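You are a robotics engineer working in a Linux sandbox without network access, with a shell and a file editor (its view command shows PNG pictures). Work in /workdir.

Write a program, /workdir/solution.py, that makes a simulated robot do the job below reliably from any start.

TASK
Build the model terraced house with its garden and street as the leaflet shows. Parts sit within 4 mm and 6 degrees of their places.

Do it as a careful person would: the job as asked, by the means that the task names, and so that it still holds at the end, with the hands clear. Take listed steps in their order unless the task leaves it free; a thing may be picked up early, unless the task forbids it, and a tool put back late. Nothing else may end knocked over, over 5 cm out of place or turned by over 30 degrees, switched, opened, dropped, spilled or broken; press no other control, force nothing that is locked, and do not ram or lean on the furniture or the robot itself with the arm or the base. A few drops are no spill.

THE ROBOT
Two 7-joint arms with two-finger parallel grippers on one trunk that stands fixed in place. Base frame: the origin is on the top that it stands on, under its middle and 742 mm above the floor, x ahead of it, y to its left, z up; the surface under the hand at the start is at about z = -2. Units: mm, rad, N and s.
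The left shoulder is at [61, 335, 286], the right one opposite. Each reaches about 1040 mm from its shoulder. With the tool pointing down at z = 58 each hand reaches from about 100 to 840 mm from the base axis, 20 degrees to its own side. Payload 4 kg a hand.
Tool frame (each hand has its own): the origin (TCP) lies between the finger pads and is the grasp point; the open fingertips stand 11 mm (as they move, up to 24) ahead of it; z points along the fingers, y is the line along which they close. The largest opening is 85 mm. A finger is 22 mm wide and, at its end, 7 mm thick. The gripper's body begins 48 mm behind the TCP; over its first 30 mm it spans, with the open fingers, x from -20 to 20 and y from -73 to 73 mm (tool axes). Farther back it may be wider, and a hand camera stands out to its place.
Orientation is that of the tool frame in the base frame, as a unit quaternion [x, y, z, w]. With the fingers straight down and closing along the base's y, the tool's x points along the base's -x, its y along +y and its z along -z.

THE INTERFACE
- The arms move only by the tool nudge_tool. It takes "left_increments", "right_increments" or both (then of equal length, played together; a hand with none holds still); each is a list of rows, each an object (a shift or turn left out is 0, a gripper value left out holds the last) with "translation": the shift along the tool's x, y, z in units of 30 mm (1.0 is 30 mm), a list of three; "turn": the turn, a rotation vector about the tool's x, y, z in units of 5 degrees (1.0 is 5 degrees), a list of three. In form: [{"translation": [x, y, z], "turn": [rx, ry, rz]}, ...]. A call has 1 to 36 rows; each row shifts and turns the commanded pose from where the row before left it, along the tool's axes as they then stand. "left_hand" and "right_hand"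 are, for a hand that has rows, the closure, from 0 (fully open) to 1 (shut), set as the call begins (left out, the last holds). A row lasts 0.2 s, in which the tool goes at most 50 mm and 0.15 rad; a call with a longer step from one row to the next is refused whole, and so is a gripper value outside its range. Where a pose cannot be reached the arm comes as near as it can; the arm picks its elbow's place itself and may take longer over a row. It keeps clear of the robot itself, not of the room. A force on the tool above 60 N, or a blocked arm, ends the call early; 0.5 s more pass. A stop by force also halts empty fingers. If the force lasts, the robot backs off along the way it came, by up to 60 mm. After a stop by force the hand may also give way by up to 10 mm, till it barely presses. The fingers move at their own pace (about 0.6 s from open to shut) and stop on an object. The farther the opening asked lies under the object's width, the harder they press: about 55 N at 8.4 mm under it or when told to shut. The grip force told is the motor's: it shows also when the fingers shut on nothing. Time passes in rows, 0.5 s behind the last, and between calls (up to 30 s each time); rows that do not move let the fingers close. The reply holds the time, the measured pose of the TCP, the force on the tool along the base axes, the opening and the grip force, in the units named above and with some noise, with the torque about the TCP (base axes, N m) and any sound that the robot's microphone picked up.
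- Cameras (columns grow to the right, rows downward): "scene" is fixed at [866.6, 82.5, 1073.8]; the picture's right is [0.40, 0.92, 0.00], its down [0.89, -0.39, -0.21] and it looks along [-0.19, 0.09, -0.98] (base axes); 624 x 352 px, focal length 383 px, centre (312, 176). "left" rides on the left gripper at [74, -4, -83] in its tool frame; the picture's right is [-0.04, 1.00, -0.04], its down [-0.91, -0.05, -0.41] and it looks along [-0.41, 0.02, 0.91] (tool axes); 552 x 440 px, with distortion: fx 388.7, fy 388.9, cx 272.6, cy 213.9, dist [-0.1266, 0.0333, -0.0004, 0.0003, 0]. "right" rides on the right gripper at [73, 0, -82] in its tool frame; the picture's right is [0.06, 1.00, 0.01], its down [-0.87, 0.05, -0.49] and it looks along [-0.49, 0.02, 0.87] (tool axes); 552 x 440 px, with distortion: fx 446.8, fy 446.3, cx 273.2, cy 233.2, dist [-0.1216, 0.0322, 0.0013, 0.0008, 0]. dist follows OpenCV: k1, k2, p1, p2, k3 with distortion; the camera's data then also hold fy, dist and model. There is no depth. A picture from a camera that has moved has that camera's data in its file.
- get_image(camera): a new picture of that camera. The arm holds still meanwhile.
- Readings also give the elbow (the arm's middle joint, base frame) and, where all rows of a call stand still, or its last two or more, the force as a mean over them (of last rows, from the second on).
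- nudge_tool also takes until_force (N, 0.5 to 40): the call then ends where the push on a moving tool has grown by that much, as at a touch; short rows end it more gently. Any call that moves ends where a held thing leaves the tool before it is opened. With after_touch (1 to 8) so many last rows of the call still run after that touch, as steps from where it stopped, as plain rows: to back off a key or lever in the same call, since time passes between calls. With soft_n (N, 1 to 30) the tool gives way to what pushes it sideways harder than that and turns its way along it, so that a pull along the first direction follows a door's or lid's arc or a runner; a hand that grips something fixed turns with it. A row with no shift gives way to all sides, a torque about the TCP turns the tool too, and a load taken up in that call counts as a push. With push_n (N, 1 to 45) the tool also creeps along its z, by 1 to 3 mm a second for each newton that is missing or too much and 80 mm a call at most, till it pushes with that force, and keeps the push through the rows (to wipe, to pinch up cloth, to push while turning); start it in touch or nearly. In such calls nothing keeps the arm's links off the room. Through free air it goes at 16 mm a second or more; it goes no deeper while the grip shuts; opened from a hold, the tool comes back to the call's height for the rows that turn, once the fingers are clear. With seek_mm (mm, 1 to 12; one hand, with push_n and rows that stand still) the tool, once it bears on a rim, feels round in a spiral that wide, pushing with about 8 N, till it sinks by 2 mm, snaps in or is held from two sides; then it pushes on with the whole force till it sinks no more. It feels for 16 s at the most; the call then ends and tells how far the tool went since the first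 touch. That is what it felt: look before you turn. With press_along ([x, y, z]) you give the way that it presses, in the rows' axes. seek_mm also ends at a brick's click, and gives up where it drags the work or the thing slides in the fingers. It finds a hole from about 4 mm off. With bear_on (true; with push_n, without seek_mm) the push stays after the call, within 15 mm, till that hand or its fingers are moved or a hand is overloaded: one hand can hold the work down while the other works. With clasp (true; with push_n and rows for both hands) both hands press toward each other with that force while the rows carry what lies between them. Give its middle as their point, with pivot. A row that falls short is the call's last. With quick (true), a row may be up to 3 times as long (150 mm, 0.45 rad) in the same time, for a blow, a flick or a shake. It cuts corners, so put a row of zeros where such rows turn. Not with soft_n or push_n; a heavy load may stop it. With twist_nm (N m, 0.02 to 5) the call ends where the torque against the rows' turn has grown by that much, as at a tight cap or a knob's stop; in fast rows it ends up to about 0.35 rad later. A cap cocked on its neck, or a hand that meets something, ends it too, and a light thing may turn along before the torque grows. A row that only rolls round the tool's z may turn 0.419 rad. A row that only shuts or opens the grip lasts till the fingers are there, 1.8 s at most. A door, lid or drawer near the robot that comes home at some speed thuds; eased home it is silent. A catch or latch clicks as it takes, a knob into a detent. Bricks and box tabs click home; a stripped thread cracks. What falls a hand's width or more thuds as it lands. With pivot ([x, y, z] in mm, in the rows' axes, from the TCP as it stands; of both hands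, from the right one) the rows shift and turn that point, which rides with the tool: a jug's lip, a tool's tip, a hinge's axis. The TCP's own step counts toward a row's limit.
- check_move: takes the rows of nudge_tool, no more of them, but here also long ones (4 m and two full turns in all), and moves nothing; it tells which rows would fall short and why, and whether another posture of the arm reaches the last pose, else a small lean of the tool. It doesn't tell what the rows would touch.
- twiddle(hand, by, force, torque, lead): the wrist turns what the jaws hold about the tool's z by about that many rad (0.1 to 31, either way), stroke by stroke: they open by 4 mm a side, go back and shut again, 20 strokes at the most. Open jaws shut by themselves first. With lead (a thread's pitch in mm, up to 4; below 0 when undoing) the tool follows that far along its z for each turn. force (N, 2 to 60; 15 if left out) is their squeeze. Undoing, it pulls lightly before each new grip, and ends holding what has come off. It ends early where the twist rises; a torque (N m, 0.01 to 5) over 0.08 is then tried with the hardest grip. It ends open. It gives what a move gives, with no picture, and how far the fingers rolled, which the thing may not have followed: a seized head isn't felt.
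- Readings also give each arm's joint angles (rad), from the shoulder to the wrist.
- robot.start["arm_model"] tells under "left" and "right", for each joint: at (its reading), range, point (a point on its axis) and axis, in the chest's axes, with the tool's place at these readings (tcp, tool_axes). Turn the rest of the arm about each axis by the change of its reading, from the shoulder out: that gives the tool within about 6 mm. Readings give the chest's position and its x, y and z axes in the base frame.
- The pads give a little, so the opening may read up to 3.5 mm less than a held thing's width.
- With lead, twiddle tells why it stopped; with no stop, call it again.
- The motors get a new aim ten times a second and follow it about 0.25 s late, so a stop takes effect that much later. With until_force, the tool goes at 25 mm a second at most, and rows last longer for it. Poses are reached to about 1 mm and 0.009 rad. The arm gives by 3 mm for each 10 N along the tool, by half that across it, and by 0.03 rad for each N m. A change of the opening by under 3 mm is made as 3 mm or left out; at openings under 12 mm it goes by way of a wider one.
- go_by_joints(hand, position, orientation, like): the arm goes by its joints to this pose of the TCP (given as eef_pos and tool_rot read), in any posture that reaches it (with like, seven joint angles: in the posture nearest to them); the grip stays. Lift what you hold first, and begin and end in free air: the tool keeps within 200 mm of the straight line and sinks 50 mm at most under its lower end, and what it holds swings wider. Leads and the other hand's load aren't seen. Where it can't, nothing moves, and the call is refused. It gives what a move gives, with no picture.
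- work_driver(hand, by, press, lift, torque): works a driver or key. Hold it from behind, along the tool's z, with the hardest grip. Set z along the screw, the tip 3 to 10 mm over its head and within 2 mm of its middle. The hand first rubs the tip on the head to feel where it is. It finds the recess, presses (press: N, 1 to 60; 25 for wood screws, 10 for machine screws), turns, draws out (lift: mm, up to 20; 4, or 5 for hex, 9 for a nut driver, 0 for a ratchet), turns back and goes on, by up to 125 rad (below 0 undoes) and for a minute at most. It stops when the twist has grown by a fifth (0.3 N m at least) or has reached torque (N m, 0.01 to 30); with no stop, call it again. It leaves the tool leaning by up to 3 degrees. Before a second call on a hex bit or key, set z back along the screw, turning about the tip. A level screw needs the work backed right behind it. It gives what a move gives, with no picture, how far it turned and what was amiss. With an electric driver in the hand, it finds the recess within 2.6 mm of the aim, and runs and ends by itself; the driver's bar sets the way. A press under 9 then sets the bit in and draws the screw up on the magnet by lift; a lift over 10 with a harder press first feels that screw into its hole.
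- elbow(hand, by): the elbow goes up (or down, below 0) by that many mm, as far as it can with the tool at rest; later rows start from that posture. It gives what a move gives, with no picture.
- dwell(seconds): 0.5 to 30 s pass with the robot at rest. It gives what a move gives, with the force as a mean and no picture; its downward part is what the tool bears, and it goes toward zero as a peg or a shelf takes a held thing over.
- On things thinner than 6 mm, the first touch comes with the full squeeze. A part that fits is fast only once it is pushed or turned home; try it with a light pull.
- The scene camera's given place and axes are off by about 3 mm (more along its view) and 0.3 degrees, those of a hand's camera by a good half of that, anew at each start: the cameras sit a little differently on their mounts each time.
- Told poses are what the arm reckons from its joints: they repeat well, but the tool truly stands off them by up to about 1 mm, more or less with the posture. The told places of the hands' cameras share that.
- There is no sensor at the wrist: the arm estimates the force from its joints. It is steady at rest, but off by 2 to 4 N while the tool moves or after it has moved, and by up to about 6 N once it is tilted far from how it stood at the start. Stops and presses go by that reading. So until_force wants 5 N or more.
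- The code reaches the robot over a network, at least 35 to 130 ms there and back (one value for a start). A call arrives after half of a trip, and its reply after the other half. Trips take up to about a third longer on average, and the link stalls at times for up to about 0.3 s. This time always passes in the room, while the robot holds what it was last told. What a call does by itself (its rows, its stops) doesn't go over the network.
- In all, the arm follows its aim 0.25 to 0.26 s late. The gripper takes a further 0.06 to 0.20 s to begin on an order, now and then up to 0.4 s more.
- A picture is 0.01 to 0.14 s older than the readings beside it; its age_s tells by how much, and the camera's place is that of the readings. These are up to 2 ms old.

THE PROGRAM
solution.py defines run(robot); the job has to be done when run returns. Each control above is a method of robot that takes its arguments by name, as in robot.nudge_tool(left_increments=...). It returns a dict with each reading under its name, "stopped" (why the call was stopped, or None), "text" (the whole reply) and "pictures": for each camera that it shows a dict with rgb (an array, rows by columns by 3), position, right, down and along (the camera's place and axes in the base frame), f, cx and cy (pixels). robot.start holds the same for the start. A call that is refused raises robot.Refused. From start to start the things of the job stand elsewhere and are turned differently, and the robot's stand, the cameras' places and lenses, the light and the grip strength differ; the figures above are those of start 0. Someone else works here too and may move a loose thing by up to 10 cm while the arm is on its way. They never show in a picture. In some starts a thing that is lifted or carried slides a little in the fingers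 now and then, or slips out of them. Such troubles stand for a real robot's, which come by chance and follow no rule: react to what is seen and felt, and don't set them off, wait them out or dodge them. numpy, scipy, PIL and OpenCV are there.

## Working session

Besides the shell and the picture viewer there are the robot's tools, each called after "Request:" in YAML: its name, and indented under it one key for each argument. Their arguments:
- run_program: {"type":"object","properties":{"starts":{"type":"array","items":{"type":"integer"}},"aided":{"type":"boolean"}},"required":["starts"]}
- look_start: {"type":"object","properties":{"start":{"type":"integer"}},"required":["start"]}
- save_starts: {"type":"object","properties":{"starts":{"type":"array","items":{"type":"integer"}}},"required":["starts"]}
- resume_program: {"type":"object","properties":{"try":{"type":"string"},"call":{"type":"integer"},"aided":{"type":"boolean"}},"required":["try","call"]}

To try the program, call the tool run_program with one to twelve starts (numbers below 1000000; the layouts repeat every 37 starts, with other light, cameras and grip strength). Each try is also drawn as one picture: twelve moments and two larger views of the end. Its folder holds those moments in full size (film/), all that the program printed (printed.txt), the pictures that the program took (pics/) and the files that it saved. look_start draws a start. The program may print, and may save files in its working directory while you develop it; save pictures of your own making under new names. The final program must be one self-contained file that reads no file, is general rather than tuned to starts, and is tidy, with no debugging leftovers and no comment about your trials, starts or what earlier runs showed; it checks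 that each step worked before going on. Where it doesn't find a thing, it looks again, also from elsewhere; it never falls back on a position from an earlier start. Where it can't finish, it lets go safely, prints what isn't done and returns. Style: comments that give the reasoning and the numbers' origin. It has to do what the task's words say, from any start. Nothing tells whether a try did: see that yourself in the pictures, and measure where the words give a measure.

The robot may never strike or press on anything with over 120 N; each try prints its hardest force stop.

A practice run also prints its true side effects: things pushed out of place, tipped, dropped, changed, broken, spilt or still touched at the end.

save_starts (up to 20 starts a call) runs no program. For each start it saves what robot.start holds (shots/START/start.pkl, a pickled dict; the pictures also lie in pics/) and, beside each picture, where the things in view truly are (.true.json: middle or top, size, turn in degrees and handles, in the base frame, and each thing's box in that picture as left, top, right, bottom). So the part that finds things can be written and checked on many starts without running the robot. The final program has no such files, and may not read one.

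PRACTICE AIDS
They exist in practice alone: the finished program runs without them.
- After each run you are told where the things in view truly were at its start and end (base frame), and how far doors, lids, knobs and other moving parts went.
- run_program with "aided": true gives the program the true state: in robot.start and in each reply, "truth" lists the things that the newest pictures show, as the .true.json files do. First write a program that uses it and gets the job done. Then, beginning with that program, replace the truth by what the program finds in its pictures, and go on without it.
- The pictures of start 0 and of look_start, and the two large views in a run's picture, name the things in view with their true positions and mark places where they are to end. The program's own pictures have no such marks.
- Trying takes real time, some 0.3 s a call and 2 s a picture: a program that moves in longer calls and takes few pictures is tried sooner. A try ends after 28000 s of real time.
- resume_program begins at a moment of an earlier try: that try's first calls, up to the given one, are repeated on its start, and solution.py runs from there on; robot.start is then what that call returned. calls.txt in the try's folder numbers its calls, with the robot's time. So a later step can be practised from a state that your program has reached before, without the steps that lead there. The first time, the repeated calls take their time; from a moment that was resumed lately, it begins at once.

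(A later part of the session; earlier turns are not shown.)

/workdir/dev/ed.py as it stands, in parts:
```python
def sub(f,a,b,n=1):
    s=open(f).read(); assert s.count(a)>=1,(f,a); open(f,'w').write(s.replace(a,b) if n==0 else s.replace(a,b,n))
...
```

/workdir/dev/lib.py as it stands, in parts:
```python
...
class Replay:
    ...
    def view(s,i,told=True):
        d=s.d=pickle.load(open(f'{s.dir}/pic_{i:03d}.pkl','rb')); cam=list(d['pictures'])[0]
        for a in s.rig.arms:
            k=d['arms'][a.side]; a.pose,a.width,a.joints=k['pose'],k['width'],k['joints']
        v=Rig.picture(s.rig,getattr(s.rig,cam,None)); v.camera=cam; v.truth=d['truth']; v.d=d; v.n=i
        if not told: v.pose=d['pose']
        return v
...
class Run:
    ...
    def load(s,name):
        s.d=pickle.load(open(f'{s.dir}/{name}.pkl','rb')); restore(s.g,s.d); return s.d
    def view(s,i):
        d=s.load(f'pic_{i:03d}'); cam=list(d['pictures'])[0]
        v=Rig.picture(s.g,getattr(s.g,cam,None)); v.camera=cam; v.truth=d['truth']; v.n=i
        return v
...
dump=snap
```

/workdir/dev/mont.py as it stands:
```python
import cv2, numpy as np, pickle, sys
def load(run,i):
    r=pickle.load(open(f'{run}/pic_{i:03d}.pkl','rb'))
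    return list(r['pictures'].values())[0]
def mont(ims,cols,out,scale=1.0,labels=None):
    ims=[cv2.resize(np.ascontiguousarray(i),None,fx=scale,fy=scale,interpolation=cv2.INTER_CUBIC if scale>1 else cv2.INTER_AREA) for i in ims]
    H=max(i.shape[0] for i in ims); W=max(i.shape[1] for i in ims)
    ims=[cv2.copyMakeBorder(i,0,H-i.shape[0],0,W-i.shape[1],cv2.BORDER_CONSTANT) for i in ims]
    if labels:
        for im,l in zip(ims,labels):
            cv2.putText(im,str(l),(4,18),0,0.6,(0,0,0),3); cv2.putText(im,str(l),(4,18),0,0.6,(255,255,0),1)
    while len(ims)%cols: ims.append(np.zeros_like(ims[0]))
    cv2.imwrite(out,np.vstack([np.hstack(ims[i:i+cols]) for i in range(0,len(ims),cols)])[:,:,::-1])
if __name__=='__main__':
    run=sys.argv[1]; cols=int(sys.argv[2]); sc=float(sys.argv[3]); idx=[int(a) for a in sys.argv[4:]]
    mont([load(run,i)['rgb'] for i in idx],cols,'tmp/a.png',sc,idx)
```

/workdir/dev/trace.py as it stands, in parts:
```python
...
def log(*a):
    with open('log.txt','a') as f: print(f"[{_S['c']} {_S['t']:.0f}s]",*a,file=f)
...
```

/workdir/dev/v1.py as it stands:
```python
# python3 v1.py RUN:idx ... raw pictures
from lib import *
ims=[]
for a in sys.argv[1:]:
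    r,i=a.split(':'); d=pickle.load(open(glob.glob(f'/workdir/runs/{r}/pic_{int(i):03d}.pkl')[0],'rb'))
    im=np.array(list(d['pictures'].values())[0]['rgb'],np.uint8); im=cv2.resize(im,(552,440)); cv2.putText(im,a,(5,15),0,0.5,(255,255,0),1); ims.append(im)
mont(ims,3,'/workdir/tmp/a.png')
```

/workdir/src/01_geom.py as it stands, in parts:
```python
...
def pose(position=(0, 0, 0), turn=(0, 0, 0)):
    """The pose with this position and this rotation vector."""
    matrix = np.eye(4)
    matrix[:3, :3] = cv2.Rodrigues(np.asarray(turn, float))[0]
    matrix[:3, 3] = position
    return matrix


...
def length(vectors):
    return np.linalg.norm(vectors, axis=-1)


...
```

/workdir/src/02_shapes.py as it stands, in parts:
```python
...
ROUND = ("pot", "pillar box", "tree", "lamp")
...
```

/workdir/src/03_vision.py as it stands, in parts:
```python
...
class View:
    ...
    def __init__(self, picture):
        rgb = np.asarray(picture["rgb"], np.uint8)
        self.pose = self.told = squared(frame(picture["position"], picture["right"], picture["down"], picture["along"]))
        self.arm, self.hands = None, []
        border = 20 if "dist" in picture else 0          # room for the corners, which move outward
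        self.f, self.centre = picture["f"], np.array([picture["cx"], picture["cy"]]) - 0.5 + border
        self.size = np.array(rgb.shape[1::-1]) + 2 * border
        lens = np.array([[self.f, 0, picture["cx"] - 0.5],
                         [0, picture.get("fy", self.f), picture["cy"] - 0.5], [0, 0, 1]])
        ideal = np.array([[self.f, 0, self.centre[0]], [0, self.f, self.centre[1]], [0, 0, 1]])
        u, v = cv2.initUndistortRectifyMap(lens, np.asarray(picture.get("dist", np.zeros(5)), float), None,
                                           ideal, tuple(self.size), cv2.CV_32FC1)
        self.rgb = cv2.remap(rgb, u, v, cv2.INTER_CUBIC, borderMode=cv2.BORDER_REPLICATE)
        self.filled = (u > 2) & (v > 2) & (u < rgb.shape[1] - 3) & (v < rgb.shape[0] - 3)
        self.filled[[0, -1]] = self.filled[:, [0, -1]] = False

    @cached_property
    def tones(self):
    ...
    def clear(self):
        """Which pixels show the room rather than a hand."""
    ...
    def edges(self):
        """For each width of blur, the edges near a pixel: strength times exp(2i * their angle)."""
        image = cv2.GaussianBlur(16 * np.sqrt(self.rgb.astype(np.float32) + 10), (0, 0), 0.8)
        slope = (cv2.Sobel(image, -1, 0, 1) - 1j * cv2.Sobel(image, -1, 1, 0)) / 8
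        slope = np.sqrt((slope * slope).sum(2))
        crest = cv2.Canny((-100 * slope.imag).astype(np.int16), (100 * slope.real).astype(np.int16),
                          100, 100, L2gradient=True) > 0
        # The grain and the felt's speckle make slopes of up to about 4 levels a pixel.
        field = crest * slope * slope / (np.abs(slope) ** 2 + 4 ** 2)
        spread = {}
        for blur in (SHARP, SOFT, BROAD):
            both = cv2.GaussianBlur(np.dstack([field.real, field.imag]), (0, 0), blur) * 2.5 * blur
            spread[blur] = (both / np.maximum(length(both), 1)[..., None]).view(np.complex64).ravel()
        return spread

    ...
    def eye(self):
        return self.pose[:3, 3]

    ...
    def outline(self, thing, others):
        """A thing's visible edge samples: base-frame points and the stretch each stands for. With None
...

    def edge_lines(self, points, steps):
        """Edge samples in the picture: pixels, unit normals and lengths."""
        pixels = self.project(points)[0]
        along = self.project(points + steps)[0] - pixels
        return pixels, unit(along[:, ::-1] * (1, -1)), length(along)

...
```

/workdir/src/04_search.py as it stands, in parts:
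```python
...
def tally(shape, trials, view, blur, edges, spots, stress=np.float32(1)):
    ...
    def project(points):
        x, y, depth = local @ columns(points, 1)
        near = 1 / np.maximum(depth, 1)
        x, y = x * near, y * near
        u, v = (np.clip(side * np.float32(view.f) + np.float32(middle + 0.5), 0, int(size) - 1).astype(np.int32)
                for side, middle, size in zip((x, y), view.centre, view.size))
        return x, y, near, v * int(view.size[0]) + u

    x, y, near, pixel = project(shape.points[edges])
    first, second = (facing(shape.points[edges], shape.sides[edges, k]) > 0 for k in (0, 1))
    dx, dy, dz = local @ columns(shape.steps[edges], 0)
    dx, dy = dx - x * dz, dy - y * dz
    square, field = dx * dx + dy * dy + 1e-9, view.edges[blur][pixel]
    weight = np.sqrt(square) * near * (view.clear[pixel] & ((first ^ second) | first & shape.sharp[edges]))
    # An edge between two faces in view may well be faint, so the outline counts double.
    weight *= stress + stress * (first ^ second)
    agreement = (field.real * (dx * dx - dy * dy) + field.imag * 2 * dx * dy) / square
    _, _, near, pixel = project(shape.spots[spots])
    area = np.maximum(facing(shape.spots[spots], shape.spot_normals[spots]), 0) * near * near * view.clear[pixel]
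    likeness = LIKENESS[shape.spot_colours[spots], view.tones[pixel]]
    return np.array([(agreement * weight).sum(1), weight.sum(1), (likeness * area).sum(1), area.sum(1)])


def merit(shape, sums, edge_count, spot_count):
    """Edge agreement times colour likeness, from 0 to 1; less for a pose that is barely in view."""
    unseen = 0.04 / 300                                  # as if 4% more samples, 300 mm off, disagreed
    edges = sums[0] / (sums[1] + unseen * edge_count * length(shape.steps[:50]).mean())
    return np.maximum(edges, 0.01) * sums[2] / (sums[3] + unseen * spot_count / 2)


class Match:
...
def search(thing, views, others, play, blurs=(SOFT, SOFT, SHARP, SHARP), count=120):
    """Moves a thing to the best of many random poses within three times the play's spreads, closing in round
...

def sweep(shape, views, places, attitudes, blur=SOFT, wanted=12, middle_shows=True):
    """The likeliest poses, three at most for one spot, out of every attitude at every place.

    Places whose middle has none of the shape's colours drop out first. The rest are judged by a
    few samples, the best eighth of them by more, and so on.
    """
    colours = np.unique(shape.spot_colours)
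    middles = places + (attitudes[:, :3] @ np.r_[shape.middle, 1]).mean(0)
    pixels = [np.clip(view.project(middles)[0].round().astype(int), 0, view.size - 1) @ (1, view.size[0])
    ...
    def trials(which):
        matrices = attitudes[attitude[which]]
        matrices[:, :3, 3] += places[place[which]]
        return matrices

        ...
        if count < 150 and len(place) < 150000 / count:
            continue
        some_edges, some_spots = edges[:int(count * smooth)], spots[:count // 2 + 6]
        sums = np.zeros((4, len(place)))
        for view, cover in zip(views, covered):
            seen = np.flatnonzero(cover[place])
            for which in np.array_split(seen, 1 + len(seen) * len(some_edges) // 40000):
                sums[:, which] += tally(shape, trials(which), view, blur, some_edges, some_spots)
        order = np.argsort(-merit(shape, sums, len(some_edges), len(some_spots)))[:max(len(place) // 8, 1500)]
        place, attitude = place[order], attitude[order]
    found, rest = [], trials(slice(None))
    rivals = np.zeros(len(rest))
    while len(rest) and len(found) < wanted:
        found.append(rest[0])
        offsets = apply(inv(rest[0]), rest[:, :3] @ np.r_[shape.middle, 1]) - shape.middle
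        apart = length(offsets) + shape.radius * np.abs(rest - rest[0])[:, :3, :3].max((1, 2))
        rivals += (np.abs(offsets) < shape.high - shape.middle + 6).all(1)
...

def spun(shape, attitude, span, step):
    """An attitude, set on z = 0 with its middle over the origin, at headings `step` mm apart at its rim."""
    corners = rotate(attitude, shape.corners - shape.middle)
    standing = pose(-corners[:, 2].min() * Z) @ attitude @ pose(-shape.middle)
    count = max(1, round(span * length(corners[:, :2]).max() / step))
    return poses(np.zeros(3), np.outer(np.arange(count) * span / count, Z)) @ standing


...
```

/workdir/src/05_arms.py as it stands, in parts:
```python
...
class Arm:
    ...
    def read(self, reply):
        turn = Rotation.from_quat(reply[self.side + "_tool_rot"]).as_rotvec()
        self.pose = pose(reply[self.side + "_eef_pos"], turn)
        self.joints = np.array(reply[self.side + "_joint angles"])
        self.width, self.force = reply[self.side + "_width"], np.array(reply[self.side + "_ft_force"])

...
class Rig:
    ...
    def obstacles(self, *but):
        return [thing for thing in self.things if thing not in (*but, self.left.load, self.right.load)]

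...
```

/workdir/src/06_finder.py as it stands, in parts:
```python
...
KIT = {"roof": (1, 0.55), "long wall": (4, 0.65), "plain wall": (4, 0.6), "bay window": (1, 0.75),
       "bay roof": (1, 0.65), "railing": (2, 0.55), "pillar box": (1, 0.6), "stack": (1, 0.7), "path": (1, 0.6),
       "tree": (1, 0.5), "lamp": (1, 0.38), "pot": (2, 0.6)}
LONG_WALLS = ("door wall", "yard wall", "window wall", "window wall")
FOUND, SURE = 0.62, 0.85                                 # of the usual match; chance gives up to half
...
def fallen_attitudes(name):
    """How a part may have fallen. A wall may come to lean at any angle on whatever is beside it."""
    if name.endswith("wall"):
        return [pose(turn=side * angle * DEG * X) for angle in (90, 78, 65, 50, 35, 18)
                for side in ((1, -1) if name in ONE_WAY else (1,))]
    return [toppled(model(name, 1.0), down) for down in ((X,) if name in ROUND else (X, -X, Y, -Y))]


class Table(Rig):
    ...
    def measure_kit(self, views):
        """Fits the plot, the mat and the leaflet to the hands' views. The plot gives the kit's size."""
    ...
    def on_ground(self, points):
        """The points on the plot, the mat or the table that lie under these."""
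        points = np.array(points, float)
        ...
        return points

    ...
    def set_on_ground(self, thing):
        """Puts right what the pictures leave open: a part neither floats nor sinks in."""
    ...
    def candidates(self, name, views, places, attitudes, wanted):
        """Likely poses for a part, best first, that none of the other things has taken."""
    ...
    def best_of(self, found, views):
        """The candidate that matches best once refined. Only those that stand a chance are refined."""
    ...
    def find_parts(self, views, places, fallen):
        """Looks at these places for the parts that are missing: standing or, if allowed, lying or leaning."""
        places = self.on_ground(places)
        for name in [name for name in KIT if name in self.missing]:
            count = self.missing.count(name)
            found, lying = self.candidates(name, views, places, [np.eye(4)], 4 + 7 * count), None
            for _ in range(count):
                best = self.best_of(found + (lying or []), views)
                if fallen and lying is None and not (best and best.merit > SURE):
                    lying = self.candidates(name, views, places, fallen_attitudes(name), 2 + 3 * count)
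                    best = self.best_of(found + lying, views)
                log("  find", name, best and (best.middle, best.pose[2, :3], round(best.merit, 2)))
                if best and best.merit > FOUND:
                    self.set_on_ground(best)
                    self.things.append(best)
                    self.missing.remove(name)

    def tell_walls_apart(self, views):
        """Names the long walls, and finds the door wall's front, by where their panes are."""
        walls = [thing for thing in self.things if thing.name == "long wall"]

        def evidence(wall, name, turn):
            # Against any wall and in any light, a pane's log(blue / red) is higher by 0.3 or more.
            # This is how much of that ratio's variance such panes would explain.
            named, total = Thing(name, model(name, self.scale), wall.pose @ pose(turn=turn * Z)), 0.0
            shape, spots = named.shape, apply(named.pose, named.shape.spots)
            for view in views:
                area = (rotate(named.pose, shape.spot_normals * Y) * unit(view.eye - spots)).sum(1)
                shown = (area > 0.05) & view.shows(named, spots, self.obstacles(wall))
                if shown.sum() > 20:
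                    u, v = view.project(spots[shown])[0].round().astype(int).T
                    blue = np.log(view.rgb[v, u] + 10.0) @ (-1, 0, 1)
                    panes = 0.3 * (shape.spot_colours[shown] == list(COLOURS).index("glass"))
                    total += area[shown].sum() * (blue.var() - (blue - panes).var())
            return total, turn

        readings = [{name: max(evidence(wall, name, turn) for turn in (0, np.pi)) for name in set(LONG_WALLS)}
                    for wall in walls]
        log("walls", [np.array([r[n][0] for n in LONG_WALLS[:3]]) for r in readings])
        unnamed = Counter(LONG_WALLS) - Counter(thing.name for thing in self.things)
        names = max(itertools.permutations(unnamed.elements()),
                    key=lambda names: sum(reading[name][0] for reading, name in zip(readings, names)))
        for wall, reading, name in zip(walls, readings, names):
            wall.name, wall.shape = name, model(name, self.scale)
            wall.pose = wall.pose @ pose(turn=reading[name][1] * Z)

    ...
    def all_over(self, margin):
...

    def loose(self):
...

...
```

View /workdir/tmp/a.png

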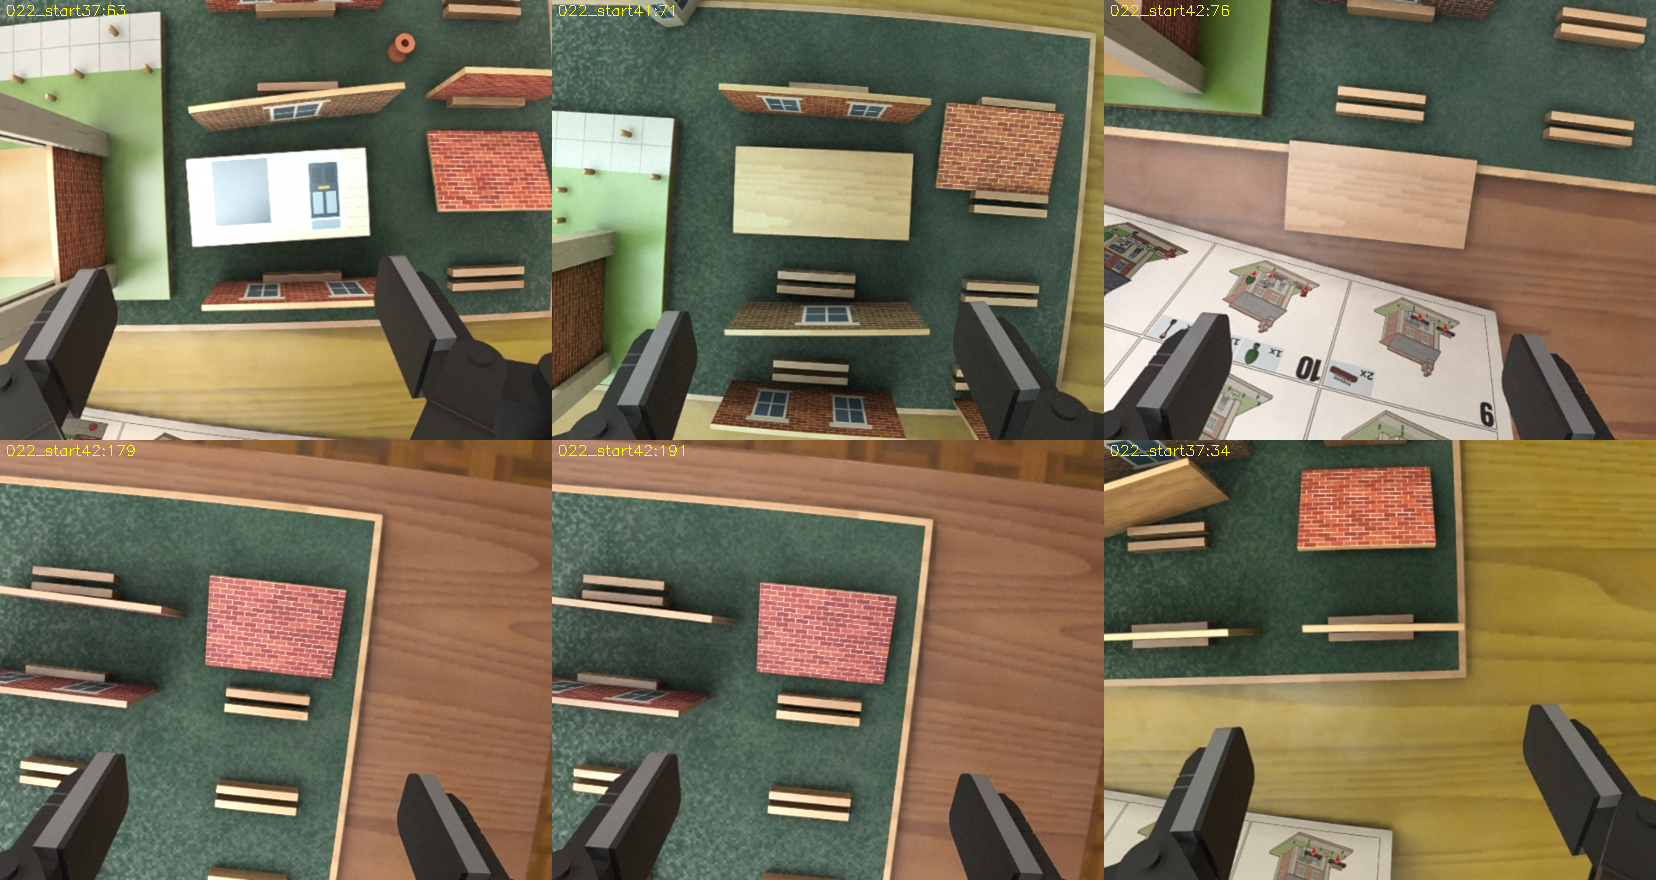

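```bash
cd /workdir && cut -c1-170 runs/022_start43/log.txt | tr -s ' ' | grep -v -E "measure|off |watch|hover|shut" | grep -v -E "find (pot|lamp|tree|path|stack|pillar|railing|bay|roof)" | sed -n 1,75p; grep -E "^\[(8[0-9]|16[0-9]) " runs/022_start43/log.txt | grep -E "find" | awk '{print $1,$4,$5,$NF}' | tr '\n' ';'
```

```text
[87 101s] survey 0.9912 [('plot', array([516.09, 39.48, 12.78]), 0.69), ('mat', array([555.01, 25.67, 1.39]), 0.51), ('leaflet', array([342.68, -46.81, -6.05]), 0.6
[87 101s] find long wall (array([ 539.22, -184.38, 33.12]), array([0., 0., 1.]), 1.13)
[87 101s] find long wall (array([ 611.9 , -192.98, 33.23]), array([0., 0., 1.]), 1.11)
[87 101s] find long wall (array([ 492.63, -194.02, 33.59]), array([0., 0., 1.]), 1.02)
[87 101s] find long wall (array([395.59, 21.45, 34.75]), array([0., 0., 1.]), 0.74)
[87 101s] find plain wall (array([ 602.7 , -358.17, 32.78]), array([0., 0., 1.]), 1.19)
[87 101s] find plain wall (array([ 535.5 , -350.77, 33.61]), array([0., 0., 1.]), 1.12)
[87 101s] find plain wall (array([711.69, -40.68, 33.66]), array([0., 0., 1.]), 0.47)
[87 101s] find plain wall (array([711.69, -40.68, 33.66]), array([0., 0., 1.]), 0.47)
[166 222s] survey 0.9914 [('plot', array([516.11, 39.71, 12.56]), 0.68), ('mat', array([554.75, 26.12, 1.16]), 0.53), ('leaflet', array([342.64, -45.84, -6.28]), 0.
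[166 222s] find long wall (array([ 539.3 , -184.07, 33.14]), array([0., 0., 1.]), 1.1)
[166 222s] find long wall (array([ 611.94, -192.7 , 33.25]), array([0., 0., 1.]), 1.12)
[166 222s] find long wall (array([ 492.74, -193.63, 33.78]), array([0., 0., 1.]), 1.04)
[166 222s] find long wall (array([710.2 , -85.22, 29.29]), array([-0.04, 0.01, 1. ]), 0.85)
[166 222s] find plain wall (array([ 602.64, -357.82, 32.68]), array([0., 0., 1.]), 1.16)
[166 222s] find plain wall (array([ 403.96, -343.63, 33.23]), array([0., 0., 1.]), 1.14)
[166 222s] find plain wall (array([ 505.48, -332.89, 32.71]), array([0., 0., 1.]), 1.05)
[166 222s] find plain wall (array([ 706.07, -205.37, 24.62]), array([-0.08, -0.04, 1. ]), 0.66)
[166 222s] walls [array([ 0. , -2.6 , -4.54]), array([ 4.23, -10.91, 17.26]), array([ -4.9 , 12.18, -15.09]), array([ 0. , -0.29, -1.25])]
[166 222s] == plain wall
[170 255s] review plain wall 1.0 1.06 [ 0.05 0.21 -0.2 ] 40
[170 255s] plan right [ 602.64 -357.82 33.38] w 4 tip [ 8.03 0. 44.45] cost 0.0 0.46 z [ 0. 0. -1.]
[182 272s] TOPPLED
[182 272s] MISHAP toppled on purpose
[207 300s] house 42 0.59 [0.01 0.98 0.53]
[233 323s] find plain wall (array([ 535.43, -350.31, 33.51]), array([0., 0., 1.]), 1.24)
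[233 323s] walls []
[233 323s] == plain wall
[237 330s] review plain wall 1.0 0.62 [ 1.08 0.31 -0.54] 53
[237 330s] plan right [ 706.07 -205.37 32.6 ] w 4 tip [-5.5 0. 51.41] cost 0.01 0.47 z [-0.17 0.02 -0.98]
[247 345s] MISHAP the fingers did not get a proper hold of the plain wall
[272 374s] house 55 0.57 [-0.06 -0.02 0.45]
[298 398s] find plain wall (array([ 727. , -327.64, 21.88]), array([0.02, 0.49, 0.87]), 0.33)
[298 398s] walls []
[320 426s] find plain wall (array([ 633.34, -347.86, 15.44]), array([0.03, 1. , 0.04]), 1.26)
[320 426s] walls []
[320 426s] == plain wall
[324 441s] review plain wall 1.0 0.98 [0. 0. 0.] 71
[324 441s] plan right [ 535.43 -350.31 33.38] w 4 tip [15.74 0. 45.4 ] cost 0.01 0.36 z [ 0.09 -0.01 -1. ]
[349 484s] lower 133.4 left 0.8 [0.1 1.2 1.2] [-0.1 0.3]
[353 487s] in place plain wall 77 0.95 [0.04 0.26 0.04]
[358 501s] == plain wall
[362 506s] review plain wall 1.0 1.08 [ 0.33 0.55 -0.13] 79
[362 506s] plan right [ 505.48 -332.89 33.38] w 4 tip [ 8.03 0. 44.45] cost 0.0 0.44 z [ 0. 0. -1.]
[387 553s] lower 133.3 left 0.8 [ 0.6 -1. 1.7] [0. 0.6]
[391 556s] in place plain wall 85 1.12 [-0.13 0.14 0.47]
[396 569s] == door wall
[400 574s] review door wall 1.0 1.02 [0. 0. 0.] 87
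[400 574s] plan right [ 539.3 -184.07 33.38] w 4 tip [-2.54 0. 46.6 ] cost 0.04 0.27 z [ 0.02 0.17 -0.98]
[412 592s] TOPPLED
[412 592s] MISHAP toppled on purpose
[437 620s] house 89 0.57 [-0.79 1.27 0.9 ]
[463 644s] find long wall (array([ 421.77, -191.22, 34.44]), array([0., 0., 1.]), 1.03)
[463 644s] walls [array([ 13.26, -16.88, 24.88])]
[463 644s] == door wall
[467 650s] review door wall 1.0 1.07 [-0.1 0.41 0.49] 100
[467 650s] plan right [ 421.77 -191.22 33.38] w 4 tip [-10.27 0. 45.4 ] cost 0.01 0.28 z [-0.01 -0.09 -1. ]
[488 687s] lower 133.2 left 78.2 [-2.9 0.4 0.1] [-0.7 0. ]
[489 689s] lower 78.2 left 73.7 [0.2 0. 0.8] [ 0.3 -0.4]
[491 694s] lower 73.7 left 28.4 [ 0.5 0.2 -2.2] [ 0.1 -0.6]
[492 697s] lower 28.4 left 11.2 [ 0.2 -1.9 1.9] [0. 0.7]
[493 699s] lower 11.2 left 11.1 [0.2 0. 0.4] [ 0. -0.1]
[507 719s] lower 132.8 left 55.1 [0.2 0.7 1.2] [-0.1 0.1]
[509 724s] lower 55.1 left 14.9 [ 0.5 -0.6 0.5] [0.1 0.1]
[510 725s] lower 14.9 left 14.9 [0.4 0.2 0.8] [ 0. -0.1]
[521 743s] lower 132.2 left 87.7 [-1.5 0.3 0.1] [-0.1 0.2]
[522 745s] lower 87.7 left 85.8 [ 0.2 0.6 -0.2] [0.2 0. ]
[535 766s] lower 133.0 left 15.2 [2.9 0.1 1.4] [-0.2 -0.1]
[536 767s] lower 15.2 left 15.2 [ 0.1 0.1 -0.3] [0. 0.]
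[557 802s] lower 133.8 left 86.5 [-1.9 -0.3 -0.5] [-0.2 0.7]
[558 805s] lower 86.5 left 71.8 [ 1. -0.7 1. ] [0.2 0. ]
[559 807s] lower 71.8 left 64.4 [-0.9 -0.3 -1.6] [0.1 0.2]
[560 810s] lower 64.4 left 44.1 [-0.1 2. 1.3] [0.2 0. ]
[561 813s] lower 44.1 left 24.5 [ 0. -0.9 0. ] [-0.1 0. ]
[562 816s] lower 24.5 left 14.8 [-0.2 -0.5 0.2] [0.2 0.1]
[87 roof (array([403.05, 1.08);[87 long wall 1.13);[87 long wall 1.11);[87 long wall 1.02);[87 long wall 0.74);[87 plain wall 1.19);[87 plain wall 1.12);[87 plain wall 0.47);[87 plain wall 0.47);[87 bay window 1.07);[87 bay roof 1.04);[87 railing (array([682.3 1.08);[87 railing (array([684.01, 0.95);[87 pillar box 1.13);[87 stack (array([587.15, 0.96);[87 path (array([631.1 1.06);[87 tree (array([571.79, 1.26);[87 lamp (array([483.17, 1.2);[87 pot (array([621.57, 1.28);[87 pot (array([ 1.12);[166 roof (array([403.01, 1.07);[166 long wall 1.1);[166 long wall 1.12);[166 long wall 1.04);[166 long wall 0.85);[166 plain wall 1.16);[166 plain wall 1.14);[166 plain wall 1.05);[166 plain wall 0.66);[166 bay window 1.06);[166 bay roof 1.04);[166 railing (array([682.32, 1.06);[166 railing (array([683.93, 0.97);[166 pillar box 1.12);[166 stack (array([587. 0.94);[166 path (array([630.99, 1.03);[166 tree (array([571.72, 1.18);[166 lamp (array([483.17, 1.11);[166 pot (array([621.53, 1.24);[166 pot (array([ 1.17);
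```

```bash
cd /workdir/dev && cat f3.py; python3 v1.py 022_start43:3 022_start43:4 022_start43:7 022_start43:8 022_start43:9 022_start43:10; ls ../runs | tr '\n' ' '
```

```text
import lib
from lib import *
M={}
def lg(*a):
    if a[0]=='  find': M.setdefault(a[1],[]).append(a[2][2] if a[2] else 0)
lib.log=lg
for st in sys.argv[1:]:
    r=Replay(f'008_start{st}'); g=r.rig=Builder(r)
    g.lay_out(r.view(0)); g.right.trim_camera(r.view(1)); g.left.trim_camera(r.view(10))
    V=[r.view(i) for i in range(2,19) if i!=10]; g.measure_kit(V)
    g.missing=[name for name,(count,_) in KIT.items() for _ in range(count)]
    g.find_parts(V,apply(g.mat.pose,lattice(*(g.mat.shape.high[:2]+100),4)),False); g.tell_walls_apart(V)
    pickle.dump(([(t.name,t.pose) for t in g.things],g.scale,[a.mount for a in g.arms]),open(f'../tmp/w{st}.pkl','wb'))
    print(st,g.missing,flush=True)
for k,v in M.items(): print(k,np.sort(v))
002_start3 003_start0 004_start0 005_start0 006_start0 007_start0 007_start1 007_start10 007_start11 007_start2 007_start3 007_start4 007_start5 007_start6 007_start7 007_start8 007_start9 008_start37 008_start38 008_start39 008_start40 008_start41 008_start42 008_start43 008_start44 008_start45 008_start46 008_start47 008_start48 009_start37 009_start38 009_start40 010_start38 011_start38 012_start37 012_start38 012_start40 013_start40 014_start37 014_start38 014_start40 015_start38 016_start38 017_start38 018_start38 018_start42 019_start37 019_start38 019_start39 019_start40 020_start39 021_start38 022_start37 022_start41 022_start42 022_start43 
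```

View /workdir/tmp/a.png

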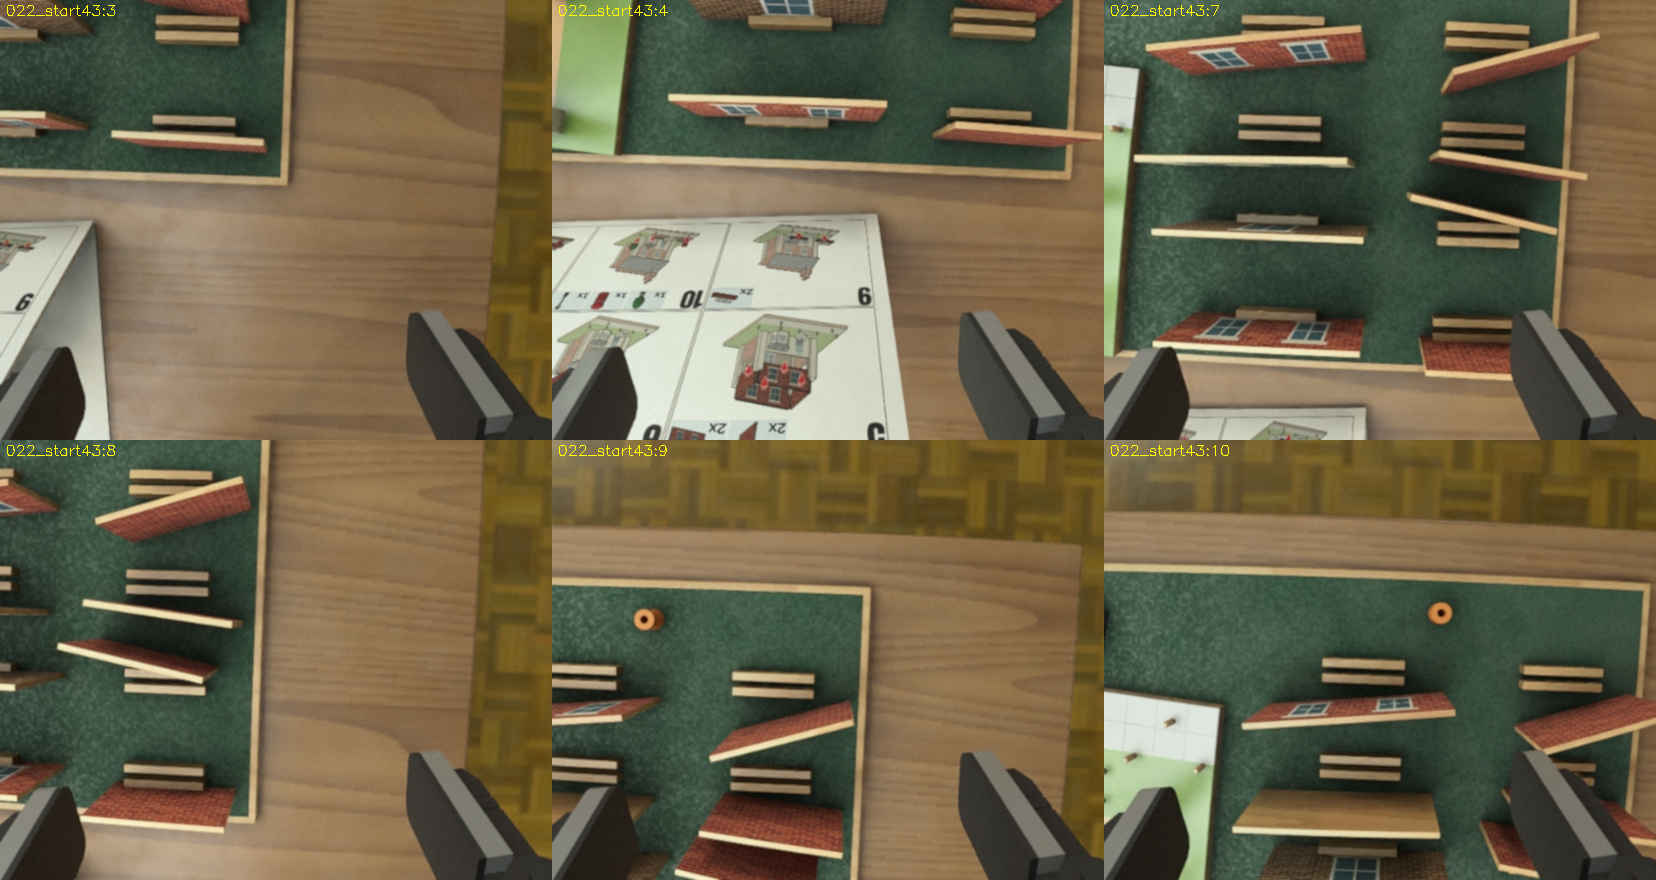

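```bash
cd /workdir/dev && cat > f4.py <<'E'
# python3 f4.py RUN... : offline find_parts on the survey pictures of a run
import lib
from lib import *
M={}
def lg(*a):
    if a[0]=='  find': M.setdefault(a[1],[]).append(a[2][2] if a[2] else 0); L.append(a)
    if a[0]=='walls': W.append(a[1])
lib.log=lg
def survey_views(r):
    V=[]
    for i in range(3,21):
        v=r.view(i)
        if len(r.g.things)!=3: break
        V.append(v)
    return V
for run in sys.argv[1:]:
    L=[];W=[]
    r=Run(run); g=r.g; V=survey_views(r); r.load(f'pic_{V[-1].n:03d}'); t0=time.time()
    g.measure_kit(V)
    g.missing=[name for name,(count,_) in KIT.items() for _ in range(count)]
    g.find_parts(V,g.all_over(100),False); g.tell_walls_apart(V); t1=time.time()-t0
    low=[(a[1],a[2] and (a[2][0].round(),a[2][2])) for a in L if not a[2] or a[2][2]<0.88]
    miss=list(g.missing); pickle.dump(([(t.name,t.pose) for t in g.things],g.scale,[a.mount for a in g.arms]),open(f'../tmp/s{run}.pkl','wb'))
    # the best false candidate of each kind
    keep={k:list(v) for k,v in M.items()}; L=[]; n=len(g.things); g.missing=list(KIT); F=lib.FOUND; lib.FOUND=9; g.find_parts(V,g.all_over(100),False); lib.FOUND=F; M.clear(); M.update(keep)
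    print(run,f'{t1:.0f}s',miss,low,'false:',{a[1]:a[2][2] for a in L if a[2] and a[2][2]>0.42},flush=True)
print({k:(min(v),max(v)) for k,v in M.items()})
E
(python3 f4.py 022_start43 022_start37 022_start41 022_start42 > ../tmp/o1.txt 2>&1 & python3 f4.py 019_start38 019_start39 019_start40 > ../tmp/o2.txt 2>&1; wait); cat ../tmp/o1.txt ../tmp/o2.txt | sed 's/np.float64//g; s/array//g'
```

```text
022_start43 37s ['plain wall', 'plain wall'] [('long wall', (([396.,  21.,  35.]), (0.74))), ('plain wall', (([712., -41.,  34.]), (0.47))), ('plain wall', (([712., -41.,  34.]), (0.47)))] false: {'long wall': (0.69), 'plain wall': (0.53)}
022_start37 38s [] [] false: {'long wall': (0.63)}
022_start41 45s [] [('railing', (([692., 334.,  16.]), (0.85)))] false: {'long wall': (0.69), 'plain wall': (0.6)}
022_start42 42s [] [] false: {'long wall': (0.68), 'plain wall': (0.77)}
{'roof': ((1.08), (1.3)), 'long wall': ((0.74), (1.17)), 'plain wall': ((0.47), (1.19)), 'bay window': ((0.98), (1.09)), 'bay roof': ((1.04), (1.16)), 'railing': ((0.85), (1.08)), 'pillar box': ((1.01), (1.18)), 'stack': ((0.96), (1.11)), 'path': ((1.02), (1.2)), 'tree': ((1.25), (1.28)), 'lamp': ((1.2), (1.53)), 'pot': ((1.12), (1.28))}
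019_start38 34s [] [] false: {'long wall': (0.64), 'plain wall': (0.54)}
019_start39 44s [] [('path', (([538., 629.,   4.]), (0.76)))] false: {'long wall': (0.84), 'plain wall': (0.71)}
019_start40 41s [] [] false: {'long wall': (0.62), 'plain wall': (0.76)}
{'roof': ((1.02), (1.13)), 'long wall': ((1.03), (1.19)), 'plain wall': ((0.99), (1.18)), 'bay window': ((0.98), (1.02)), 'bay roof': ((0.97), (1.11)), 'railing': ((0.94), (1.15)), 'pillar box': ((0.9), (1.19)), 'stack': ((1.01), (1.13)), 'path': ((0.76), (1.06)), 'tree': ((1.07), (1.35)), 'lamp': ((1.0), (1.34)), 'pot': ((1.04), (1.24))}
```

```bash
cd /workdir/dev && cat ed.py && python3 - <<'E'
from ed import *
sub('03_vision','''        self.filled[[0, -1]] = self.filled[:, [0, -1]] = False
''','''        self.filled[[0, -1]] = self.filled[:, [0, -1]] = False
        self.unexplained = np.ones(self.filled.shape, np.uint8)
''')
sub('03_vision','''        field = crest * slope * slope / (np.abs(slope) ** 2 + 4 ** 2)
''','''        field = crest * self.unexplained * slope * slope / (np.abs(slope) ** 2 + 4 ** 2)
''')
sub('03_vision','''    def edge_lines(self, points, steps):''','''    def explain(self, things, others):
        """Wipes out the edges that these things account for, so that no search takes them for something else."""
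        for thing in things:
            points, steps = self.outline(thing, others)
            if len(points):
                ends = self.project(np.stack([points - steps / 2, points + steps / 2], 1))[0]
                cv2.polylines(self.unexplained, ends.round().astype(np.int32), False, 0, 4)
                self.__dict__.pop("edges", None)

    def edge_lines(self, points, steps):''')
sub('06_finder','''        places = self.on_ground(places)
        for name in [name for name in KIT if name in self.missing]:
            count = self.missing.count(name)
''','''        places, explained = self.on_ground(places), []
        for name in [name for name in KIT if name in self.missing]:
            for view in views:
                view.explain(self.obstacles(*explained), self.obstacles())
            count, explained = self.missing.count(name), self.obstacles()
''')
E
(python3 f4.py 022_start43 022_start37 022_start41 022_start42 > ../tmp/o1.txt 2>&1 & python3 f4.py 019_start38 019_start39 019_start40 > ../tmp/o2.txt 2>&1; wait); cat ../tmp/o1.txt ../tmp/o2.txt | sed 's/np.float64//g; s/array//g'
```

```text
def sub(f,a,b,n=1):
    s=open(f).read(); assert s.count(a)>=1,(f,a); open(f,'w').write(s.replace(a,b) if n==0 else s.replace(a,b,n))
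def cut(f,a,b,new):
    s=open(f).read(); i=s.index(a); j=s.index(b,i) if b else len(s); open(f,'w').write(s[:i]+new+s[j:])
022_start43 35s ['plain wall', 'plain wall'] [('long wall', (([396.,  21.,  35.]), (0.74))), ('plain wall', (([712., -41.,  34.]), (0.47))), ('plain wall', (([712., -41.,  34.]), (0.47)))] false: {'long wall': (0.69), 'plain wall': (0.53)}
022_start37 40s [] [] false: {'long wall': (0.63)}
022_start41 39s [] [('railing', (([692., 334.,  16.]), (0.85)))] false: {'long wall': (0.69), 'plain wall': (0.6)}
022_start42 40s [] [] false: {'long wall': (0.68), 'plain wall': (0.77)}
{'roof': ((1.08), (1.3)), 'long wall': ((0.74), (1.17)), 'plain wall': ((0.47), (1.19)), 'bay window': ((0.98), (1.09)), 'bay roof': ((1.04), (1.16)), 'railing': ((0.85), (1.08)), 'pillar box': ((1.01), (1.18)), 'stack': ((0.96), (1.11)), 'path': ((1.02), (1.2)), 'tree': ((1.25), (1.28)), 'lamp': ((1.2), (1.53)), 'pot': ((1.12), (1.28))}
019_start38 34s [] [] false: {'long wall': (0.64), 'plain wall': (0.54)}
019_start39 45s [] [('path', (([538., 629.,   4.]), (0.76)))] false: {'long wall': (0.84), 'plain wall': (0.71)}
019_start40 37s [] [] false: {'long wall': (0.62), 'plain wall': (0.76)}
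{'roof': ((1.02), (1.13)), 'long wall': ((1.03), (1.19)), 'plain wall': ((0.99), (1.18)), 'bay window': ((0.98), (1.02)), 'bay roof': ((0.97), (1.11)), 'railing': ((0.94), (1.15)), 'pillar box': ((0.9), (1.19)), 'stack': ((1.01), (1.13)), 'path': ((0.76), (1.06)), 'tree': ((1.07), (1.35)), 'lamp': ((1.0), (1.34)), 'pot': ((1.04), (1.24))}Traceback (most recent call last):
  File "<stdin>", line 2, in <module>
  File "/workdir/dev/ed.py", line 2, in sub
    s=open(f).read(); assert s.count(a)>=1,(f,a); open(f,'w').write(s.replace(a,b) if n==0 else s.replace(a,b,n))
      ~~~~^^^
FileNotFoundError: [Errno 2] No such file or directory: '03_vision'
```

```bash
cd /workdir/dev && cat > ed.py <<'E'
import glob
def _f(f): return glob.glob(f'/workdir/src/0{f}_*.py')[0] if isinstance(f,int) else f
def sub(f,a,b,n=1):
    f=_f(f); s=open(f).read(); assert s.count(a)>=1,(f,a); open(f,'w').write(s.replace(a,b) if n==0 else s.replace(a,b,n))
def cut(f,a,b,new):
    f=_f(f); s=open(f).read(); i=s.index(a); j=s.index(b,i) if b else len(s); open(f,'w').write(s[:i]+new+s[j:])
E
python3 - <<'E' &&
from ed import *
sub(3,'''        self.filled[[0, -1]] = self.filled[:, [0, -1]] = False
''','''        self.filled[[0, -1]] = self.filled[:, [0, -1]] = False
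        self.unexplained = np.ones(self.filled.shape, np.uint8)
''')
sub(3,'''        field = crest * slope * slope / (np.abs(slope) ** 2 + 4 ** 2)
''','''        field = crest * self.unexplained * slope * slope / (np.abs(slope) ** 2 + 4 ** 2)
''')
sub(3,'''    def edge_lines(self, points, steps):''','''    def explain(self, things, others):
        """Wipes out the edges that these things account for, so that no search takes them for something else."""
        for thing in things:
            points, steps = self.outline(thing, others)
            if len(points):
                ends = self.project(np.stack([points - steps / 2, points + steps / 2], 1))[0]
                cv2.polylines(self.unexplained, ends.round().astype(np.int32), False, 0, 4)
                self.__dict__.pop("edges", None)

    def edge_lines(self, points, steps):''')
sub(6,'''        places = self.on_ground(places)
        for name in [name for name in KIT if name in self.missing]:
            count = self.missing.count(name)
''','''        places, explained = self.on_ground(places), []
        for name in [name for name in KIT if name in self.missing]:
            for view in views:
                view.explain(self.obstacles(*explained), self.obstacles())
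            count, explained = self.missing.count(name), self.obstacles()
''')
E
cat > f4.sh <<'E'
#!/bin/bash
# offline survey on runs, two at a time
cd /workdir/dev; A=(); B=(); i=0; for r in "$@"; do if ((i++%2)); then B+=($r); else A+=($r); fi; done
python3 f4.py "${A[@]}" > ../tmp/o1.txt 2>&1 & python3 f4.py "${B[@]}" > ../tmp/o2.txt 2>&1; wait; cat ../tmp/o1.txt ../tmp/o2.txt | sed 's/np.float64//g; s/array//g; s/[()]//g' | tr -s ' '
E
chmod +x f4.sh; ./f4.sh 022_start43 022_start37 022_start41 022_start42 019_start38 019_start39 019_start40
```

```text
022_start43 41s [] [] false: {'long wall': 0.44}
022_start41 50s [] ['railing', [692., 334., 16.], 0.79] false: {}
019_start38 41s [] [] false: {'long wall': 0.51}
019_start40 41s ['long wall', 'plain wall'] ['long wall', [ 451., -131., 32.], 0.82, 'long wall', [ 435., -249., 32.], 0.56, 'plain wall', [ 438., -268., 32.], 0.81, 'plain wall', [ 592., -394., 25.], 0.42] false: {}
{'roof': 1.0, 1.28, 'long wall': 0.56, 1.13, 'plain wall': 0.42, 1.11, 'bay window': 0.89, 1.02, 'bay roof': 0.97, 1.11, 'railing': 0.79, 1.15, 'pillar box': 0.9, 1.18, 'stack': 0.96, 1.13, 'path': 0.88, 1.03, 'tree': 0.98, 1.29, 'lamp': 0.98, 1.31, 'pot': 1.04, 1.28}
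022_start37 48s [] ['long wall', [456., -52., 37.], 0.84, 'plain wall', [ 460., -208., 37.], 0.87, 'plain wall', [ 603., -195., 37.], 0.84, 'path', [706., 531., 11.], 0.86] false: {}
022_start42 50s [] ['plain wall', [ 393., -304., 37.], 0.81, 'railing', [734., 142., 20.], 0.81] false: {'long wall': 0.54}
019_start39 49s ['plain wall', 'plain wall'] ['plain wall', [ 722., -281., 29.], 0.45, 'plain wall', [ 722., -281., 29.], 0.45, 'path', [538., 629., 4.], 0.76] false: {'long wall': 0.47}
{'roof': 1.07, 1.14, 'long wall': 0.84, 1.07, 'plain wall': 0.45, 1.06, 'bay window': 1.02, 1.08, 'bay roof': 1.04, 1.16, 'railing': 0.81, 1.04, 'pillar box': 1.0, 1.08, 'stack': 1.01, 1.11, 'path': 0.76, 1.2, 'tree': 1.17, 1.35, 'lamp': 1.2, 1.51, 'pot': 1.03, 1.23}
```

```bash
cd /workdir/dev && python3 - <<'E' &&
from ed import *
sub(4,'''    weight = np.sqrt(square) * near * (view.clear[pixel] & ((first ^ second) | first & shape.sharp[edges]))
''','''    weight = np.sqrt(square) * near * (view.clear[pixel] & ((first ^ second) | first & shape.sharp[edges]))
    weight *= view.unexplained.ravel()[pixel]
''')
E
cat > f5.py <<'E'
# ranks of the true poses at each stage of the sweep
import lib
from lib import *
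import inspect
lib.log=lambda *a:0
src=open('../src/04_search.py').read(); src=src[src.index('def sweep'):src.index('def spun')]
src=src.replace("        order = np.argsort(-merit(","        DBG(count,shape,trials(slice(None)),merit(shape, sums, len(some_edges), len(some_spots)))\n        order = np.argsort(-merit(")
exec(src,lib.__dict__)
def DBG(count,shape,T,m):
    rank=np.argsort(np.argsort(-m)); out=[]
    mid=T[:,:3]@np.r_[shape.middle,1]
    for t in TRUE:
        d=length((mid-t.middle)[:,:2])+(0 if t.name in ROUND else shape.high[0]*np.sqrt(np.maximum(1-(T[:,:3,0]@t.pose[:3,0])**2,0)))
        k=np.flatnonzero(d<8); out.append((int(rank[k].min()),round(float(m[k].max()),2)) if len(k) else None)
    print('  ',count,len(m),out)
lib.DBG=DBG
for run in sys.argv[2:]:
    r=Run(run); g=r.g; V=[r.view(i) for i in range(3,21)]
    r.load(sorted(glob.glob(r.dir+'/step_*.pkl'),key=lambda f:int(f.split('_')[-1][:-4]))[0].split('/')[-1][:-4])
    parts=g.loose(); g.things=g.things[:4]; places=g.on_ground(g.all_over(100))
    for v in V: v.pose=v.hands[0].pose@v.arm.mount; v.explain(g.things,g.things)
    for name in KIT:
        TRUE=[t for t in parts if t.name==name or name=='long wall' and t.name in LONG_WALLS]
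        if __import__('re').search(sys.argv[1],name):
            print(run,name); C=g.candidates(name,V,places,[np.eye(4)],4+7*len(TRUE))
            print('   cands',[[ (i,round(float(c.merit),2)) for i,c in enumerate(C) if length(c.middle-t.middle)<12][:1] for t in TRUE])
        g.things+=TRUE
        for v in V: v.explain(TRUE,g.things)
E
python3 f5.py wall 019_start39 019_start40 022_start42
```

```text
019_start39 long wall
   16 865449 [(22, 0.59), (0, 0.77), (1, 0.74), (9, 0.63)]
   48 108181 [(7, 0.64), (0, 0.78), (1, 0.74), (5, 0.66)]
   150 13522 [(5, 0.68), (0, 0.83), (2, 0.75), (11, 0.6)]
   cands [[(0, 0.74)], [(1, 0.73)], [(3, 0.71)], [(2, 0.73)]]
019_start39 plain wall
   16 553952 [(1, 0.74), (16, 0.61), (11, 0.68), (0, 0.75)]
   48 69244 [(1, 0.72), (14, 0.59), (9, 0.63), (0, 0.79)]
   150 8655 [(2, 0.61), (56, 0.46), (11, 0.49), (0, 0.7)]
   cands [[(1, 0.69)], [(0, 0.69)], [(2, 0.68)], [(3, 0.66)]]
019_start40 long wall
   16 953280 [(0, 0.77), (50, 0.58), (16, 0.64), (3, 0.69)]
   48 119160 [(0, 0.74), (43, 0.6), (2, 0.69), (4, 0.65)]
   150 14895 [(0, 0.72), (39, 0.54), (1, 0.67), (7, 0.62)]
   cands [[(0, 0.78)], [(1, 0.75)], [(2, 0.71)], [(3, 0.7)]]
019_start40 plain wall
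   16 589512 [(3, 0.48), (1, 0.48), (0, 0.56), (391, 0.34)]
   48 73689 [(1, 0.65), (5, 0.52), (0, 0.68), (8, 0.49)]
   150 9211 [(1, 0.71), (17, 0.47), (0, 0.75), (5, 0.59)]
   cands [[(0, 0.7)], [(2, 0.69)], [(3, 0.68)], [(1, 0.69)]]
022_start42 long wall
   16 1150800 [(5, 0.72), (151, 0.56), (105, 0.59), (106, 0.58)]
   48 143850 [(11, 0.62), (8, 0.64), (24, 0.58), (13, 0.6)]
   150 17981 [(42, 0.57), (25, 0.6), (17, 0.61), (0, 0.66)]
   cands [[(0, 0.76)], [(3, 0.7)], [(2, 0.71)], [(1, 0.75)]]
022_start42 plain wall
   16 665724 [(0, 0.79), (18, 0.65), (14, 0.66), (15, 0.66)]
   48 83215 [(0, 0.8), (3, 0.68), (2, 0.69), (23, 0.58)]
   150 10401 [(0, 0.8), (1, 0.7), (4, 0.65), (20, 0.59)]
   cands [[(0, 0.7)], [(1, 0.68)], [(2, 0.67)], [(3, 0.64)]]
```

```bash
cd /workdir/dev && python3 - <<'E' &&
from ed import *
cut(6,'''        places, explained = self.on_ground(places), []
''','''    def tell_walls_apart''','''        places, explained = self.on_ground(places), []
        for name in sorted(self.missing, key=list(KIT).index):
            for view in views:
                view.explain(self.obstacles(*explained), self.obstacles())
            explained, standing = self.obstacles(), self.candidates(name, views, places, [np.eye(4)], 16)
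            best = self.best_of(standing, views)
            if fallen and not (best and best.merit > SURE):
                best = self.best_of(standing + self.candidates(name, views, places, fallen_attitudes(name), 6), views)
            log("  find", name, best and (best.middle, best.pose[2, :3], round(best.merit, 2)))
            if best and best.merit > FOUND:
                self.set_on_ground(best)
                self.things.append(best)
                self.missing.remove(name)

''')
E
./f4.sh 022_start43 022_start37 022_start41 022_start42 019_start38 019_start39 019_start40
```

```text
022_start43 67s ['plain wall'] ['long wall', [ 608., -377., 33.], 0.74, 'plain wall', [717., 136., 34.], 0.46] false: {'long wall': 0.52, 'plain wall': 0.53}
022_start41 93s [] ['railing', [692., 334., 16.], 0.86] false: {}
019_start38 77s [] [] false: {'long wall': 0.47}
019_start40 84s [] [] false: {}
{'roof': 1.03, 1.31, 'long wall': 0.74, 1.16, 'plain wall': 0.46, 1.15, 'bay window': 0.98, 1.07, 'bay roof': 0.97, 1.11, 'railing': 0.86, 1.15, 'pillar box': 0.9, 1.18, 'stack': 0.96, 1.13, 'path': 1.03, 1.14, 'tree': 1.07, 1.32, 'lamp': 0.99, 1.38, 'pot': 1.04, 1.28}
022_start37 69s [] [] false: {}
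022_start42 95s [] [] false: {'long wall': 0.81, 'plain wall': 0.99}
019_start39 90s [] ['long wall', [ 580., -204., 38.], 0.74, 'plain wall', [478., -15., 37.], 0.87, 'path', [538., 629., 4.], 0.76] false: {'long wall': 0.52}
{'roof': 1.12, 1.17, 'long wall': 0.74, 1.15, 'plain wall': 0.87, 1.17, 'bay window': 1.02, 1.09, 'bay roof': 1.07, 1.16, 'railing': 0.98, 1.09, 'pillar box': 0.99, 1.08, 'stack': 1.01, 1.11, 'path': 0.76, 1.2, 'tree': 1.22, 1.35, 'lamp': 1.33, 1.52, 'pot': 1.04, 1.23}
```

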